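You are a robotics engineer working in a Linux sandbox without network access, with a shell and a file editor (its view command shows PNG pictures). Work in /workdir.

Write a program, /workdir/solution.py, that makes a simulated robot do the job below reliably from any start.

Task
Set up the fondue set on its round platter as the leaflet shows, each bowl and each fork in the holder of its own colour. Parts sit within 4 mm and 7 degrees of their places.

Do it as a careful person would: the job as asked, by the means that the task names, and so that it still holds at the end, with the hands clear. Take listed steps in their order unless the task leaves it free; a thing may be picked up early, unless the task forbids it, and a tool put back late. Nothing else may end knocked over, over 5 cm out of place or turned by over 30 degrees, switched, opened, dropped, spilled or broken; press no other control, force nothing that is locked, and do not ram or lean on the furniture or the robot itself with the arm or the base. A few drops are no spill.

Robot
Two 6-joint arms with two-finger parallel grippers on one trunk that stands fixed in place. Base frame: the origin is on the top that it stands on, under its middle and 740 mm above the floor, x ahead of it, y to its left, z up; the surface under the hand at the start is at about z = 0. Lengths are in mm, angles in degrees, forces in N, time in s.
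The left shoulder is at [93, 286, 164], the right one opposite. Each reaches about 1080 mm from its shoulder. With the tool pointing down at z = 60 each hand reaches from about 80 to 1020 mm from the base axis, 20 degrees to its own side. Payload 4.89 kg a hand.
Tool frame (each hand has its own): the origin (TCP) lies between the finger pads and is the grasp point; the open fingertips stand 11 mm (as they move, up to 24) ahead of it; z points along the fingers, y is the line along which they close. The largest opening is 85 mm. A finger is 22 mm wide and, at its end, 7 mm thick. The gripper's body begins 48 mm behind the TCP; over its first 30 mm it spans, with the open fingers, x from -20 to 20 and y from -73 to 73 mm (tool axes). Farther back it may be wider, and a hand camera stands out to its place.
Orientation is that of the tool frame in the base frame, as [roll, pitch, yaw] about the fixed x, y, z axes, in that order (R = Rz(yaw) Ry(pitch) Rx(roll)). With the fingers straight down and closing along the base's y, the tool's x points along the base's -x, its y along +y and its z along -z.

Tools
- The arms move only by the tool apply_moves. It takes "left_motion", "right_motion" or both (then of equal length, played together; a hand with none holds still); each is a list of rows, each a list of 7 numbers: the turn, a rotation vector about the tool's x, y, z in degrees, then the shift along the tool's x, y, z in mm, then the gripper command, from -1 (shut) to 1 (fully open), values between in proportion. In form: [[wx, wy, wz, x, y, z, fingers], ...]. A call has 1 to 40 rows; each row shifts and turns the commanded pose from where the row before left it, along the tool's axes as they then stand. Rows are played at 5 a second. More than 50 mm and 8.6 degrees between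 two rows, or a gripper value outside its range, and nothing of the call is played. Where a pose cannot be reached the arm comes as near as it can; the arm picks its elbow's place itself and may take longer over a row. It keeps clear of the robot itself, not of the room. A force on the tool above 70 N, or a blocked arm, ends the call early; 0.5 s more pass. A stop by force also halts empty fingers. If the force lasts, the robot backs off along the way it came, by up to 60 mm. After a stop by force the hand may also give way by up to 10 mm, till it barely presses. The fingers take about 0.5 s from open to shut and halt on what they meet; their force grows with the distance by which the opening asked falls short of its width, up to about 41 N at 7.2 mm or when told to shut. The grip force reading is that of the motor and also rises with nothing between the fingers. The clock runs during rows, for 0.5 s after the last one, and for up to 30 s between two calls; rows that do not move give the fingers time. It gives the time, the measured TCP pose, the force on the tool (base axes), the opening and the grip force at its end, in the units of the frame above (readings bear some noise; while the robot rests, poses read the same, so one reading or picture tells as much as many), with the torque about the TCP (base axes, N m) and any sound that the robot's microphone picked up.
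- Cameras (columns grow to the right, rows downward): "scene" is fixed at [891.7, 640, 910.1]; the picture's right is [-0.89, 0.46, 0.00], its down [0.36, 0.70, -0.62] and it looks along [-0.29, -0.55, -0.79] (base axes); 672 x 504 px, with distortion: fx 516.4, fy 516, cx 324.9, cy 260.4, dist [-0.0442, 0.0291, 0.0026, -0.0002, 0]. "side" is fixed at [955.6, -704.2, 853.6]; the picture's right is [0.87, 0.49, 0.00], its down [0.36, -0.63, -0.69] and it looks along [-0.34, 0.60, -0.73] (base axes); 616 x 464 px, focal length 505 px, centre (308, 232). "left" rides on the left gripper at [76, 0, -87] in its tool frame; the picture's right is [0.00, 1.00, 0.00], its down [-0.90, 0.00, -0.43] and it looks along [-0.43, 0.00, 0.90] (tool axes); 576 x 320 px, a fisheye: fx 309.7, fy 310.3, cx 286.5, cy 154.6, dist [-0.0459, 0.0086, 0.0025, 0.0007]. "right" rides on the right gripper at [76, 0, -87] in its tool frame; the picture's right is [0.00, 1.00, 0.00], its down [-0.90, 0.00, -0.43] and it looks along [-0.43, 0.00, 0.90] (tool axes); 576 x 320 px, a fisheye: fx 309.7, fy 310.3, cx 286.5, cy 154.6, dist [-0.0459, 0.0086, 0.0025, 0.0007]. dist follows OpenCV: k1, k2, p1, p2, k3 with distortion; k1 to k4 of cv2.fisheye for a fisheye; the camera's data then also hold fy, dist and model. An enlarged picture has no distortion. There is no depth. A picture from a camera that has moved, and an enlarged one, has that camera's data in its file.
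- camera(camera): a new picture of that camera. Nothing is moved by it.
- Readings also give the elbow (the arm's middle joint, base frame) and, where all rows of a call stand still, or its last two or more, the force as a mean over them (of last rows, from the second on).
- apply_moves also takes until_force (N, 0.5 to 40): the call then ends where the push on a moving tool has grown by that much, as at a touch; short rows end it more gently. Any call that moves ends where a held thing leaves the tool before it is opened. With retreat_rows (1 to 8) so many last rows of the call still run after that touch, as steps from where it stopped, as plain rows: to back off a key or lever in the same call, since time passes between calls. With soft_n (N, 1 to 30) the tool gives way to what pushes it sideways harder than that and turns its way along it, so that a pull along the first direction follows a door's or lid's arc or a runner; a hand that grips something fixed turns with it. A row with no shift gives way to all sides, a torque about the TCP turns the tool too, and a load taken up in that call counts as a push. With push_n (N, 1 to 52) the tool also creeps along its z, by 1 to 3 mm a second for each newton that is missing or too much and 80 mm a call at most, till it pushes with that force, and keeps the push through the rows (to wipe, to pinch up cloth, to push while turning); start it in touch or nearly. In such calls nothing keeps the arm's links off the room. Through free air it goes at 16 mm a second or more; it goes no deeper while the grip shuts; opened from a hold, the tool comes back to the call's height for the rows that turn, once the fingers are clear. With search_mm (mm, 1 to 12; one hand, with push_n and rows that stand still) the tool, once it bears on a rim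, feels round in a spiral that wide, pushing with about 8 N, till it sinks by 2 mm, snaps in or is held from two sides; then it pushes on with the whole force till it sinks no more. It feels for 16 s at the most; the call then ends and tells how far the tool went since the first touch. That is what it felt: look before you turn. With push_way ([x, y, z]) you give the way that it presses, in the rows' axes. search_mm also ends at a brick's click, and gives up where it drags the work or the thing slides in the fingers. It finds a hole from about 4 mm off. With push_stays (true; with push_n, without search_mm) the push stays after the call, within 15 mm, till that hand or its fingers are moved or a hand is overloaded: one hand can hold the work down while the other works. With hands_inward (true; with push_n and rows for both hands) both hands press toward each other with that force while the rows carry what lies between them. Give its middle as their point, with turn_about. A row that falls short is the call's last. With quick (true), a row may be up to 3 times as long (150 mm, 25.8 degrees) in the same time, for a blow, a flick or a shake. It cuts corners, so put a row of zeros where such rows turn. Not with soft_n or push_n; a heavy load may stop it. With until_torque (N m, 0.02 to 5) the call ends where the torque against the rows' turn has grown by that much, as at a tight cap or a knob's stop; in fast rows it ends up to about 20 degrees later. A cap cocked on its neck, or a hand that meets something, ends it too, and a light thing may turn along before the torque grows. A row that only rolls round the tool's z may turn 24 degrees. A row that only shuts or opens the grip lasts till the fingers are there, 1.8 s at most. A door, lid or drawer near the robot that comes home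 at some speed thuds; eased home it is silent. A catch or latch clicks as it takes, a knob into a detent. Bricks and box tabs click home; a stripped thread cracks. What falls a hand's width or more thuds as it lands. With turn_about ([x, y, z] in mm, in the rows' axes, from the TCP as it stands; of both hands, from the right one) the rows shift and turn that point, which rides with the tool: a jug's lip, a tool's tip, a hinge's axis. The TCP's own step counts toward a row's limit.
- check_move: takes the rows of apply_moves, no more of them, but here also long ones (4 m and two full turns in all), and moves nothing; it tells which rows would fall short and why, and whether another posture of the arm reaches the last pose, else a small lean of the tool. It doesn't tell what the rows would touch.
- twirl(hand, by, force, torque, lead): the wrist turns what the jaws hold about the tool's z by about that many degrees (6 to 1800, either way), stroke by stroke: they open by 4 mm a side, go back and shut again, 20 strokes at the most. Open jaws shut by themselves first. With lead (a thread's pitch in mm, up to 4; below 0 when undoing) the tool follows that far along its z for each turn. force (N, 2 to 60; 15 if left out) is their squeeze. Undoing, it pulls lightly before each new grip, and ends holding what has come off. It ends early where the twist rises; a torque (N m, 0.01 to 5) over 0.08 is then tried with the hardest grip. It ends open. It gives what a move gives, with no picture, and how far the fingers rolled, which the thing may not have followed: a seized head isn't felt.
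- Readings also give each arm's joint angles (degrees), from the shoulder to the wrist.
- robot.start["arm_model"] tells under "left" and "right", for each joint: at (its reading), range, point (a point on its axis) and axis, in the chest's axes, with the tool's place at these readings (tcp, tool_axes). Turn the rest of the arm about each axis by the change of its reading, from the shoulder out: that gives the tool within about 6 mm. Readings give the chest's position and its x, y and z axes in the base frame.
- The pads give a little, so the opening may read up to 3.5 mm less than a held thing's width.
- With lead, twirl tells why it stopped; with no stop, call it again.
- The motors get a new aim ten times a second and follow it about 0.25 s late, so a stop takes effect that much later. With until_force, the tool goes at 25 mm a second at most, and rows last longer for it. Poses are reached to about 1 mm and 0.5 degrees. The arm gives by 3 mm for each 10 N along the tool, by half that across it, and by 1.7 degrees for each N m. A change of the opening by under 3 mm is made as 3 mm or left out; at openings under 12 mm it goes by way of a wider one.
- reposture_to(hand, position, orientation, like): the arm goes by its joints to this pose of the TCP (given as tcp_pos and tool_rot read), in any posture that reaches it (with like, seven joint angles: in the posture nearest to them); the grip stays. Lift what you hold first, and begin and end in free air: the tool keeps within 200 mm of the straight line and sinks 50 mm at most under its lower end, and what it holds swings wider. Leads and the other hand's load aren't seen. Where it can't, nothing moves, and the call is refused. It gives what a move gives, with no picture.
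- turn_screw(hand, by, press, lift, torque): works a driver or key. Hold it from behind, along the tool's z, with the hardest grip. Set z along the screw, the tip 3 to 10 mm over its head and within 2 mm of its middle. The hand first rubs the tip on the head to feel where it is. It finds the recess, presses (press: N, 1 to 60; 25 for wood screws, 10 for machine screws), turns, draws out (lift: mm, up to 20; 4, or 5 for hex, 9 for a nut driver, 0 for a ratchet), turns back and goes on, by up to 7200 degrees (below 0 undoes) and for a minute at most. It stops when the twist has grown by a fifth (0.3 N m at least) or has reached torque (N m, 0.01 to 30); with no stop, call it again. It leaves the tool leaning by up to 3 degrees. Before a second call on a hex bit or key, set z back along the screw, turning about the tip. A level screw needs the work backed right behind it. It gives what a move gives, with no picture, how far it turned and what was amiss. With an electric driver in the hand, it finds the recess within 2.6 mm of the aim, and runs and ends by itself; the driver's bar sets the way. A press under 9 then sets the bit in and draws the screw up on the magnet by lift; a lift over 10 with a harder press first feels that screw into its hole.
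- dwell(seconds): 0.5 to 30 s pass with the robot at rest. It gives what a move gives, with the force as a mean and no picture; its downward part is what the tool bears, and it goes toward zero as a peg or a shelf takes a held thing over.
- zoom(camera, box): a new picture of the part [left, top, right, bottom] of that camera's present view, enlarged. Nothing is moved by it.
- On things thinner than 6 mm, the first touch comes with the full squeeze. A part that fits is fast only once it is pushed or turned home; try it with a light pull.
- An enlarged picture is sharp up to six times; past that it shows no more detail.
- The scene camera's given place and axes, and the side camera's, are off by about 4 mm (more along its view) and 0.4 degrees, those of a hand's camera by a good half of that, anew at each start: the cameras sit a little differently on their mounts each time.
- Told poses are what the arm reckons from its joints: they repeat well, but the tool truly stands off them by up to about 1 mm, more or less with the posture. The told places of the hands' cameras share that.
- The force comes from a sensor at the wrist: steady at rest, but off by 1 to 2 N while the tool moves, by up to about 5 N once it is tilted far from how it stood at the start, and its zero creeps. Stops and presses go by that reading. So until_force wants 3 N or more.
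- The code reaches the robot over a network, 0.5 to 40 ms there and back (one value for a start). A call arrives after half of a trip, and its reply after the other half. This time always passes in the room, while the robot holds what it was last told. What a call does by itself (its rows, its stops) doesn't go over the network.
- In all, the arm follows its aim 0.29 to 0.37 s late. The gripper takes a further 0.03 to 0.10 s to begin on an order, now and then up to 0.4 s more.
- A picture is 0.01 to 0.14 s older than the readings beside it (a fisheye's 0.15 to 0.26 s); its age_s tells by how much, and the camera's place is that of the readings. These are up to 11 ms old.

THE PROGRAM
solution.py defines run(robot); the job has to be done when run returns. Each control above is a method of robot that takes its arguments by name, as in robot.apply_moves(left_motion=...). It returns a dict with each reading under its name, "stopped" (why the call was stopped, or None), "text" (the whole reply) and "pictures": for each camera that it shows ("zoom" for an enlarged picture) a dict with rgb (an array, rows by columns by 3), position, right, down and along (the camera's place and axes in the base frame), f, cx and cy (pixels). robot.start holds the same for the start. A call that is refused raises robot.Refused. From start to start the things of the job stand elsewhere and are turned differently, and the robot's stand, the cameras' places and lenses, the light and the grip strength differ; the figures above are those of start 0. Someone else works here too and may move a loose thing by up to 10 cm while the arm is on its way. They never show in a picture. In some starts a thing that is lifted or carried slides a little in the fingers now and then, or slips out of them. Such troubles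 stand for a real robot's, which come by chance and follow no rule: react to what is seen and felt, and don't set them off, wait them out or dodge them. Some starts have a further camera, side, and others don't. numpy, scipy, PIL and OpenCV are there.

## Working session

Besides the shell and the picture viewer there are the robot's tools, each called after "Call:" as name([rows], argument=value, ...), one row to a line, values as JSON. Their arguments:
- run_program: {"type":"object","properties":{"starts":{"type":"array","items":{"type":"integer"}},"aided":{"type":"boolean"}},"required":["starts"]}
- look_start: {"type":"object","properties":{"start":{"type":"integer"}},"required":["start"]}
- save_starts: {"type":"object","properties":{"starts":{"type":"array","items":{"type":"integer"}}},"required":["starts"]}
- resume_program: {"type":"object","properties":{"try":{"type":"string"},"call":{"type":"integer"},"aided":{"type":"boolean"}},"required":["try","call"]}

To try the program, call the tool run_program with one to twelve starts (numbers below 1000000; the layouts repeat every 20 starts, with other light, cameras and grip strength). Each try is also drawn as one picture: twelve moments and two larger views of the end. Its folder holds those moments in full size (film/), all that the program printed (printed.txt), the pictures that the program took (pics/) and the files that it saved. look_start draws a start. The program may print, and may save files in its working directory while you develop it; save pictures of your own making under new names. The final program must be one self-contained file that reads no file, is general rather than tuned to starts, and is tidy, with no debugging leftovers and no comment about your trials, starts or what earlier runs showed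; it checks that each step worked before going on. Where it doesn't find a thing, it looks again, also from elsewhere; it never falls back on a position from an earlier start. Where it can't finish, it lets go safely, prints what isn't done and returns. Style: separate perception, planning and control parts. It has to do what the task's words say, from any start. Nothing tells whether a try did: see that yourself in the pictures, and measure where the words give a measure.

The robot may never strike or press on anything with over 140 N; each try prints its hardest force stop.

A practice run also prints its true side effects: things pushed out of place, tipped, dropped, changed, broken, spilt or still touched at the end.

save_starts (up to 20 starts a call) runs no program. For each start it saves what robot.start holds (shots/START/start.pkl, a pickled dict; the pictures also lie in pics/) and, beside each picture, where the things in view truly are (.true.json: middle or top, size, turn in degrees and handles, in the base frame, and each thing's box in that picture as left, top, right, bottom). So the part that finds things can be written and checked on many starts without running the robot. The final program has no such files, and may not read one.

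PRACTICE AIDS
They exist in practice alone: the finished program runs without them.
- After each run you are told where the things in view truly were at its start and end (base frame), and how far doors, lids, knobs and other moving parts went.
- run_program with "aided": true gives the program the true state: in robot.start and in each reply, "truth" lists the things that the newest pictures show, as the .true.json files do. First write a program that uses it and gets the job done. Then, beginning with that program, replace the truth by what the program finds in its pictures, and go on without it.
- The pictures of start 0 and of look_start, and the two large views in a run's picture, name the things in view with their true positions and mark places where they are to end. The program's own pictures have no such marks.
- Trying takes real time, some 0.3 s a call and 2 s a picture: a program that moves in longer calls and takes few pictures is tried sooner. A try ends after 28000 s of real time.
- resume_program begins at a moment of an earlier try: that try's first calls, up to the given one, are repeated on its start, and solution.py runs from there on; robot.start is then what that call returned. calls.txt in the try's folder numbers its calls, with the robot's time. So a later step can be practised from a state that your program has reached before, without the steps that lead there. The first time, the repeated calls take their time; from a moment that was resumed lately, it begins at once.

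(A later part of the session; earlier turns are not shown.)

View /workdir/v/a.png

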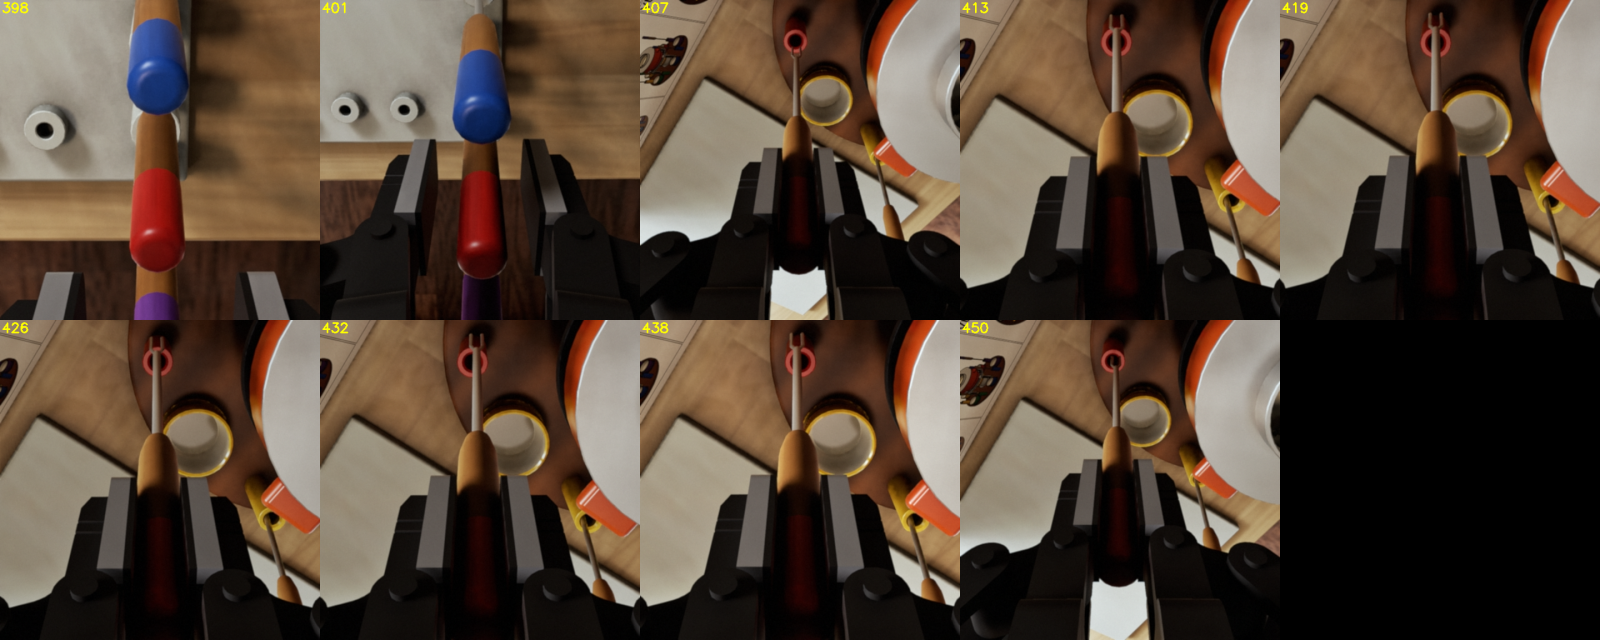

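```bash
cd /workdir && ls && wc -l src/*.py
```

```text
build.py
dev
mont.py
pics
runs
shots
solution.py
src
start0
tr.py
v
   97 src/1_geometry.py
  271 src/2_shapes.py
  517 src/3_perception.py
  256 src/4_planning.py
  130 src/5_scene.py
  106 src/6_control.py
  426 src/7_job.py
 1803 total
```

```bash
cd /workdir && cat src/1_geometry.py src/2_*.py
```

```text
"""Sets up a fondue set on its platter with two arms and their hand cameras.

Sections: geometry, shapes, perception, planning, the scene, control, the job.
Lengths are in mm, angles in degrees, forces in N; a pose is a 4 x 4 matrix.
"""
from collections import Counter
from contextlib import contextmanager, suppress
from copy import copy
from dataclasses import dataclass, field
from functools import cached_property, lru_cache
from itertools import cycle, islice, product

import cv2
import numpy as np
from numpy.linalg import inv, norm
from scipy.optimize import least_squares, linear_sum_assignment
from scipy.spatial.transform import Rotation


# =============================================================================
# Geometry
# =============================================================================

def frame(position=(0, 0, 0), axes=np.eye(3)):
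    pose = np.eye(4)
    pose[:3, :3], pose[:3, 3] = axes, position
    return pose


def shift(x=0.0, y=0.0, z=0.0):
    return frame((x, y, z))


def turn(x=0.0, y=0.0, z=0.0):
    return frame(axes=Rotation.from_rotvec([x, y, z], degrees=True).as_matrix())


def polar(radius, angle, z=0.0):
    """The pose at this radius and angle, with its x axis pointing outward."""
    return turn(z=angle) @ shift(radius, 0, z)


def carry(pose, points):
    return np.asarray(points, float) @ pose[:3, :3].T + pose[:3, 3]


def nudged(pose, steps, pivot):
    """The poses reached by each row of steps: a shift, and a turn about the pivot."""
    steps = np.atleast_2d(steps)
    turns = Rotation.from_rotvec(steps[:, 3:], degrees=True).as_matrix()
    poses = np.tile(np.eye(4), (len(steps), 1, 1))
    poses[:, :3, :3] = turns @ pose[:3, :3]
    poses[:, :3, 3] = pivot + steps[:, :3] + turns @ (pose[:3, 3] - pivot)
    return poses


def rotation_vector(pose):
    return Rotation.from_matrix(pose[:3, :3]).as_rotvec(degrees=True)


def wrap(angle, period=360.0):
    return (angle + period / 2) % period - period / 2


def heading(pose):
    """The turn about the vertical, read from the pose's y axis."""
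    return np.degrees(np.arctan2(-pose[0, 1], pose[1, 1]))


def tilt(pose):
    return np.degrees(np.arccos(np.clip(pose[2, 2], -1, 1)))


def upright(pose, z):
    """The same place and heading, standing level at height z."""
    return shift(pose[0, 3], pose[1, 3], z) @ turn(z=heading(pose))


def apart(first, second):
    """The horizontal distance between two poses."""
    return norm(first[:2, 3] - second[:2, 3])


def segment(start, end, spacing):
    count = max(2, int(norm(np.subtract(end, start)) / spacing) + 1)
    return np.linspace(start, end, count)


def revolve(radius, z, spacing, least=1):
    count = max(least, int(2 * np.pi * radius / spacing))
    angle = np.linspace(0, 2 * np.pi, count, endpoint=False)
    return np.stack([radius * np.cos(angle), radius * np.sin(angle), np.full(count, z)], 1)


DOWN = turn(y=180)


# =============================================================================
# Shapes: the parts of the set and the robot's hand
# =============================================================================

class Solid:
    """A body turned about its z axis, with the edges that a camera can see on it.

    section: its outline in (r, z); rims: visible circles (r, z); walls: stretches
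    (r0, z0, r1, z1) that show a silhouette; lines: straight edges of attachments.
    A plain body shows no contrast against itself, so only its contour counts.
    """
    CELL = 0.25

    def __init__(self, section, rims=(), walls=(), lines=(), plain=False):
        self.section = np.array(section, float)
        self.rims, self.walls, self.lines, self.plain = rims, walls, lines, plain
        self.radius, self.height = self.section.max(0)

    @cached_property
    def _filled(self):
        cells = np.round(self.section / self.CELL).astype(np.int32) + [0, 4]
        filled = cv2.fillPoly(np.zeros(cells.max(0)[::-1] + 5, np.uint8), [cells], 1)
        return cv2.erode(filled, np.ones((5, 5), np.uint8)).astype(bool)

    @cached_property
    def skin(self):
        """Points that cover the whole surface."""
        corners = zip(self.section, np.roll(self.section, -1, 0))
        rings = [revolve(r, z, 1.5) for a, b in corners for r, z in segment(a, b, 1.5)]
        return np.concatenate(rings + [segment(a, b, 1.5) for a, b in self.lines])

    def edges(self, eye):
        """Edge points and their directions, for a camera at eye."""
        points, ways = [np.zeros((0, 3))], [np.zeros((0, 3))]
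        for r, z in self.rims:
            ring = revolve(r, z, 2.2 * np.sqrt(r / 7), 16)
            points.append(ring)
            ways.append(np.cross([0, 0, 1 / r], ring))
        lines = list(self.lines)
        for (r0, z0, r1, z1), side in product(self.walls, (-1, 1)):
            reach = (r0 + (r1 - r0) * (eye[2] - z0) / (z1 - z0)) / (norm(eye[:2]) + 1e-6)
            if abs(reach) < 0.9:
                angle = np.arctan2(eye[1], eye[0]) + side * np.arccos(reach)
                c, s = np.cos(angle), np.sin(angle)
                lines.append(((r0 * c, r0 * s, z0), (r1 * c, r1 * s, z1)))
        for start, end in lines:
            way = np.subtract(end, start)
            points.append(segment(start, end, max(3.5, norm(way) / 24)))
            ways.append(np.tile(way / norm(way), (len(points[-1]), 1)))
        return np.concatenate(points), np.concatenate(ways)

    def blocks(self, points, eye, behind=False):
        """Whether the body lies between each point and the eye (or behind the point)."""
        rays = eye - points
        rays /= norm(rays, axis=1, keepdims=True)
        offset = [0, 0, self.height / 2] - points
        along = (offset * rays).sum(1)
        room = self.radius ** 2 + self.height ** 2 / 4 - (offset ** 2).sum(1) + along ** 2
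        near = np.flatnonzero(room > 0)
        t = along[near, None] + np.sqrt(room[near, None]) * np.linspace(-1, 1, 90)
        probes = points[near, None] + t[..., None] * rays[near, None]
        rows, columns = self._filled.shape
        r = np.minimum(np.hypot(probes[..., 0], probes[..., 1]) / self.CELL + 0.5, columns - 1)
        z = np.clip(probes[..., 2] / self.CELL + 4.5, 0, rows - 1)
        blocked = np.zeros(len(points), bool)
        blocked[near] = (self._filled[z.astype(int), r.astype(int)] & (behind | (t > 0))).any(1)
        return blocked


def tube(inner, outer, height, top_face, walls=False):
    section = [(inner, 0), (outer, 0), (outer, height), (top_face[0], height),
               (inner, height - top_face[0] + inner)]
    return Solid(section, [(r, height) for r in top_face],
                 [(outer, 5, outer, height - 3)] if walls else ())


def post(radius, height):
    return Solid([(0, 0), (radius, 0), (radius, height), (0, height)])


def alone(solid):
    """A model is a list of solids with their poses; this one has a single solid."""
    return [(solid, np.eye(4))]


def placed(model, pose):
    return [(solid, pose @ at) for solid, at in model]


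PLATTER_TOP, PLATTER_RADIUS, MAT_TOP = 22.0, 150.0, 12.0
RING_PLACES = [polar(118, 180 + 72 * k, PLATTER_TOP) for k in range(5)]
TUBE_PLACES = [polar(126, 72 * k, PLATTER_TOP) for k in range(5)]
SOCKET_PLACES = [polar(68, 180 + 120 * k, PLATTER_TOP) for k in range(3)]
BOWL_RING = tube(24.5, 28.6, 6, (26.3, 28.4))
FORK_TUBE = tube(5.75, 10.5, 60, (7.3, 10.0), walls=True)
SOCKET = tube(4.3, 9.5, 12, (5.3, 8.9))
PLATTER = (alone(Solid([(0, 0), (150, 0), (150, 22), (0, 22)], [(149.5, 22)]))
           + [(tube(28.5, 32.6, 6, (30.3, 32.4)), shift(z=PLATTER_TOP))]
           + [(BOWL_RING, at) for at in RING_PLACES]
           + [(FORK_TUBE, at) for at in TUBE_PLACES]
           + [(SOCKET, at) for at in SOCKET_PLACES])

CUP = alone(Solid([(0, 0), (28, 0), (28, 34), (26.6, 34), (25, 32.4), (25, 4), (0, 4)],
                  [(28, 33.8), (25, 33.5), (28, 0.8)], [(28, 3, 28, 31)]))
TIN = alone(Solid([(0, 0), (23, 0), (23, 21), (0, 21)],
                  [(21, 21), (22.7, 20.5), (23, 1)], [(23, 3, 23, 18)]))
CROWN = alone(Solid([(13, 0), (24, 0), (24, 6), (29, 6), (29, 16), (13, 16)],
                    [(28.6, 15.9), (13.5, 15.9), (28.8, 6.2)]))
LEG = alone(Solid([(0, 0), (4, 0), (4, 11), (7, 11), (7, 81), (4, 81), (4, 92), (0, 92)],
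                  [(4, 1), (7, 11.3), (7, 80.7), (4, 91)], [(7, 13, 7, 79), (4, 83, 4, 90)],
                  plain=True))
SPOKE = [((57, 4.5, 3), (37, 4.5, 3)), ((57, -4.5, 3), (37, -4.5, 3))]
EYE = Solid([(4.7, 0), (10.5, 0), (10.5, 9), (4.7, 9)],
            [(10.5, 8.7), (10.5, 0.3), (4.7, 8), (4.7, 1)], plain=True)
TRIVET = (alone(Solid([(59, 0), (74, 0), (74, 9), (61, 9), (59, 7)],
                      [(73.8, 8.5), (73.7, 0.3), (59, 6.5), (59, 0.8)], plain=True,
                      lines=[carry(turn(z=120 * k), line) for k in range(3) for line in SPOKE]))
          + [(EYE, polar(68, 180 + 120 * k)) for k in range(3)])
BOWL = alone(Solid([(0, 0), (23.3, 0), (23.3, 8), (27.9, 20), (27.9, 35), (24.9, 35),
                    (24.9, 20), (20, 4), (0, 4)],
                   [(27.9, 35), (24.9, 35), (23.2, 0.8)], [(27.9, 21, 27.9, 33)]))
HANDLE = [((76, 17.5, 57), (90, 17.5, 57)), ((76, -17.5, 57), (90, -17.5, 57)),
          ((92, -15, 57), (92, 15, 57))]
PAN = alone(Solid([(0, 0), (57, 0), (57, 8), (74, 35), (74, 72), (70.2, 72), (70.2, 35),
                   (53, 5), (0, 5)], [(74.1, 71.8), (70.25, 71.8), (52.1, 5)],
                  lines=[carry(turn(z=side), line) for side in (90, 270) for line in HANDLE]))
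GUARD = alone(Solid([(65, 0), (68.5, 0), (68.5, 6), (76.6, 6), (76.6, 7.7), (40, 9), (40, 24.2),
                     (37.4, 24.2), (37.2, 5.4), (65, 7)], [(39.9, 23.6), (37.5, 24.1), (37.15, 5.4), (76.6, 7.4)]))
FORK = alone(Solid([(0, 0), (4, 0), (4, 23), (2, 30), (2, 135), (4, 135), (6.2, 146), (6.2, 187), (6.45, 187),
                    (6.45, 213), (4.5, 215), (0, 215)], [(4, 135), (6.45, 187), (6.2, 213.5)],
                   [(2.05, 50, 2.05, 132), (4, 135, 6.2, 146), (6.2, 147, 6.2, 184), (6.45, 188, 6.45, 212)]))
CAP = alone(Solid([(0, 187), (6.45, 187), (6.45, 213), (4.5, 215), (0, 215)],
                  [(6.45, 187), (6.2, 213.5)], [(6.45, 188, 6.45, 212)], plain=True))
NECK = alone(Solid(FORK[0][0].section, [(4, 135)], [(4, 135, 6.2, 146)]))
CAP_EDGE = 186.5

LEAFLET_CORNERS = np.array([(0, -212, 1), (0, 212, 1), (-147, 212, 264), (-147, -212, 264)], float)
LEAFLET = alone(Solid([(0, 0), (1, 0), (1, 1)],
                      lines=list(zip(LEAFLET_CORNERS, np.roll(LEAFLET_CORNERS, -1, 0)))))


def leaflet_points(pose, spacing):
    a, b, c, d = carry(pose, LEAFLET_CORNERS)
    return np.concatenate([segment(*ends, spacing) for ends in zip(segment(a, d, spacing), segment(b, c, spacing))])


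@dataclass(frozen=True)
class Kind:
    """What a sort of part looks like, and how it is held and seated.

    paint: rings (colour, r, z) on it, None standing for the part's own colour;
    width: what the fingers close on; tips: the height on it that they reach down to;
    depth: how far it enters its holder while it is held; play: its room there to each side;
    fall: how far it sinks on when it is let go; rims: radii of the circles on its top;
    period: its symmetry (0 if round); wall: the radius of the wall that the fingers pinch
    (0 if they go across it); spots: the angles at which it may be held; firm: whether its
    holder can bear being felt over for the hole.
    For rods only: stand: what it stands in at first; bar: the stretch (z0, z1) that has its
    colour; waist: the height at which it is taken when it lies; lean: how far it is leant
    against its holder before it is let go; slant: the most that it may stand aslant there.
    """
    model: list
    paint: list
    width: float
    tips: float
    depth: float
    play: float
    fall: float = 0.0
    rims: tuple = ()
    period: float = 0.0
    wall: float = 0.0
    spots: tuple = tuple(range(0, 360, 15))
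    firm: bool = False
    stand: Solid = None
    bar: tuple = ()
    waist: float = 0.0
    lean: float = 0.0
    slant: float = 2.5

    @property
    def radius(self):
        return self.model[0][0].radius

    @property
    def height(self):
        return self.model[0][0].height

    @property
    def hull(self):
        """Points spread thinly over its surface."""
        return np.vstack([carry(at, solid.skin[::7]) for solid, at in self.model])

    def shown(self, pose):
        """The model of a loose part in this pose: an upright rod's foot is hidden in its stand."""
        return self.model + alone(self.stand) if self.stand and tilt(pose) < 20 else self.model

    def poses_alike(self, pose):
        """The poses that look the same, apart from turns about its axis: a leg's two ends are alike."""
        return [pose, pose @ shift(z=self.height) @ turn(x=180)] if self.model is LEG else [pose]

    @property
    def clearance(self):
        """How far the hand rises from its grip to hover clear of the part."""
        return self.height - self.tips + 20 + 0.5 * self.radius


KINDS = {
    "cup": Kind(CUP, [("grey", 16, 34), ("grey", 26.5, 34)], 56, 11, 6, 0.6, rims=(28, 25), firm=True),
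    "tin": Kind(TIN, [("sky", 8, 21), ("sky", 17, 21)], 46, 11, 10, 1.5, fall=20, rims=(22,)),
    "crown": Kind(CROWN, [("gold", 16, 16), ("gold", 26, 16)], 58, 6.5, 6, 0.5, rims=(28.5, 13.5),
                  firm=True),
    "leg": Kind(LEG, [("dark", 2, z) for z in (25, 45, 65, 80)], 14, 42, 11, 0.5,
                stand=post(11, 12), bar=(11, 81), waist=22),
    "trivet": Kind(TRIVET, [("dark", 63, 9), ("dark", 70, 9)], 15, 1.5, 11, 0.6, rims=(74, 59),
                   period=120, wall=66.5, spots=tuple(range(30, 360, 60))),
    "bowl": Kind(BOWL, [(None, 26.4, 35)], 55, 16, 6, 1.0, rims=(27.9, 24.9)),
    "pan": Kind(PAN, [("orange", 72, 72)], 4, 38, 5, 1.4, rims=(74, 70.2), period=180, wall=72.1,
                spots=tuple(side + angle for side in (0, 180) for angle in range(-45, 46, 15))),
    "guard": Kind(GUARD, [("grey", 50, 10), ("grey", 68, 10)], 3, 11.5, 7, 1.3, rims=(38.7, 76.5), wall=38.7),
    "fork": Kind(FORK, [(None, 2, 195), (None, 2, 208)], 13, 172, 60, 1.5,
                 stand=post(11, 70), bar=(187, 215), waist=151, lean=2.4, slant=6.1),
}

COLOURS = ("red", "yellow", "green", "blue", "purple")
# Each shade: hue and its half width, the range of saturation, the range of brightness against white.
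YELLOW = (53, 14, 0.33, 9, 0.4, 9)
PAINTS = {
    "red": [(2, 11, 0.33, 9, 0.25, 9)],
    "yellow": [YELLOW],
    "green": [(118, 42, 0.17, 9, 0.15, 9)],
    "blue": [(230, 18, 0.2, 9, 0.15, 9)],
    "purple": [(288, 30, 0.16, 9, 0.15, 9)],
    "sky": [(205, 14, 0.35, 9, 0.4, 9)],
    "gold": [(39, 13, 0.62, 9, 0.2, 9), YELLOW],
    "orange": [(14, 10, 0.48, 9, 0.4, 9)],
    "grey": [(0, 360, -1, 0.36, 0.25, 9)],
    "dark": [(0, 360, -1, 0.4, -1, 0.48), (0, 360, -1, 9, -1, 0.24)],
}

WIDEST = 85.0
CAMERA_PLACE = np.array([76.0, 0.0, -87.0])
CAMERA_PITCH = 25.45


def finger_reach(opening):
    """How far the fingertips stand ahead of the TCP."""
    return np.sqrt(57 ** 2 - (opening / 2 - 5.5) ** 2) - 32.4


def hand_boxes(opening):
    """The hand as boxes (low corner, high corner) in the tool frame; fingers first."""
    tip, pad = finger_reach(opening), opening / 2
    finger = [((-11, pad, tip - 38), (11, pad + 7.5, tip)),
              ((-8, pad, tip - 45), (8, pad + 14, tip - 6)),
              ((-15, pad, tip - 60), (15, pad + 22, tip - 36)),
              ((-15, pad, tip - 62), (15, pad + 31, tip - 43)),
              ((-20, 0, -100), (20, 62 + opening / 6, -48))]
    mirrored = [((a[0], -b[1], a[2]), (b[0], -a[1], b[2])) for a, b in finger]
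    body = [((-40, -40, -150), (40, 40, -72)), ((-58, -25, -130), (0, 25, -78)),
            ((40, -25, -135), (102, 25, -78))]
    return np.array(finger + mirrored + body, float)


def hand_blocks(points, eye, opening):
    """Whether the fingers lie between each point and the eye (all in the tool frame)."""
    boxes = hand_boxes(opening)[:10] + np.array([-0.8, 0.8])[:, None]
    t = (boxes - eye) / (points - eye + 1e-9)[:, None, None]
    enter, leave = t.min(2).max(2), t.max(2).min(2)
    return ((enter < leave) & (enter < 1) & (leave > 0)).any(1)
```

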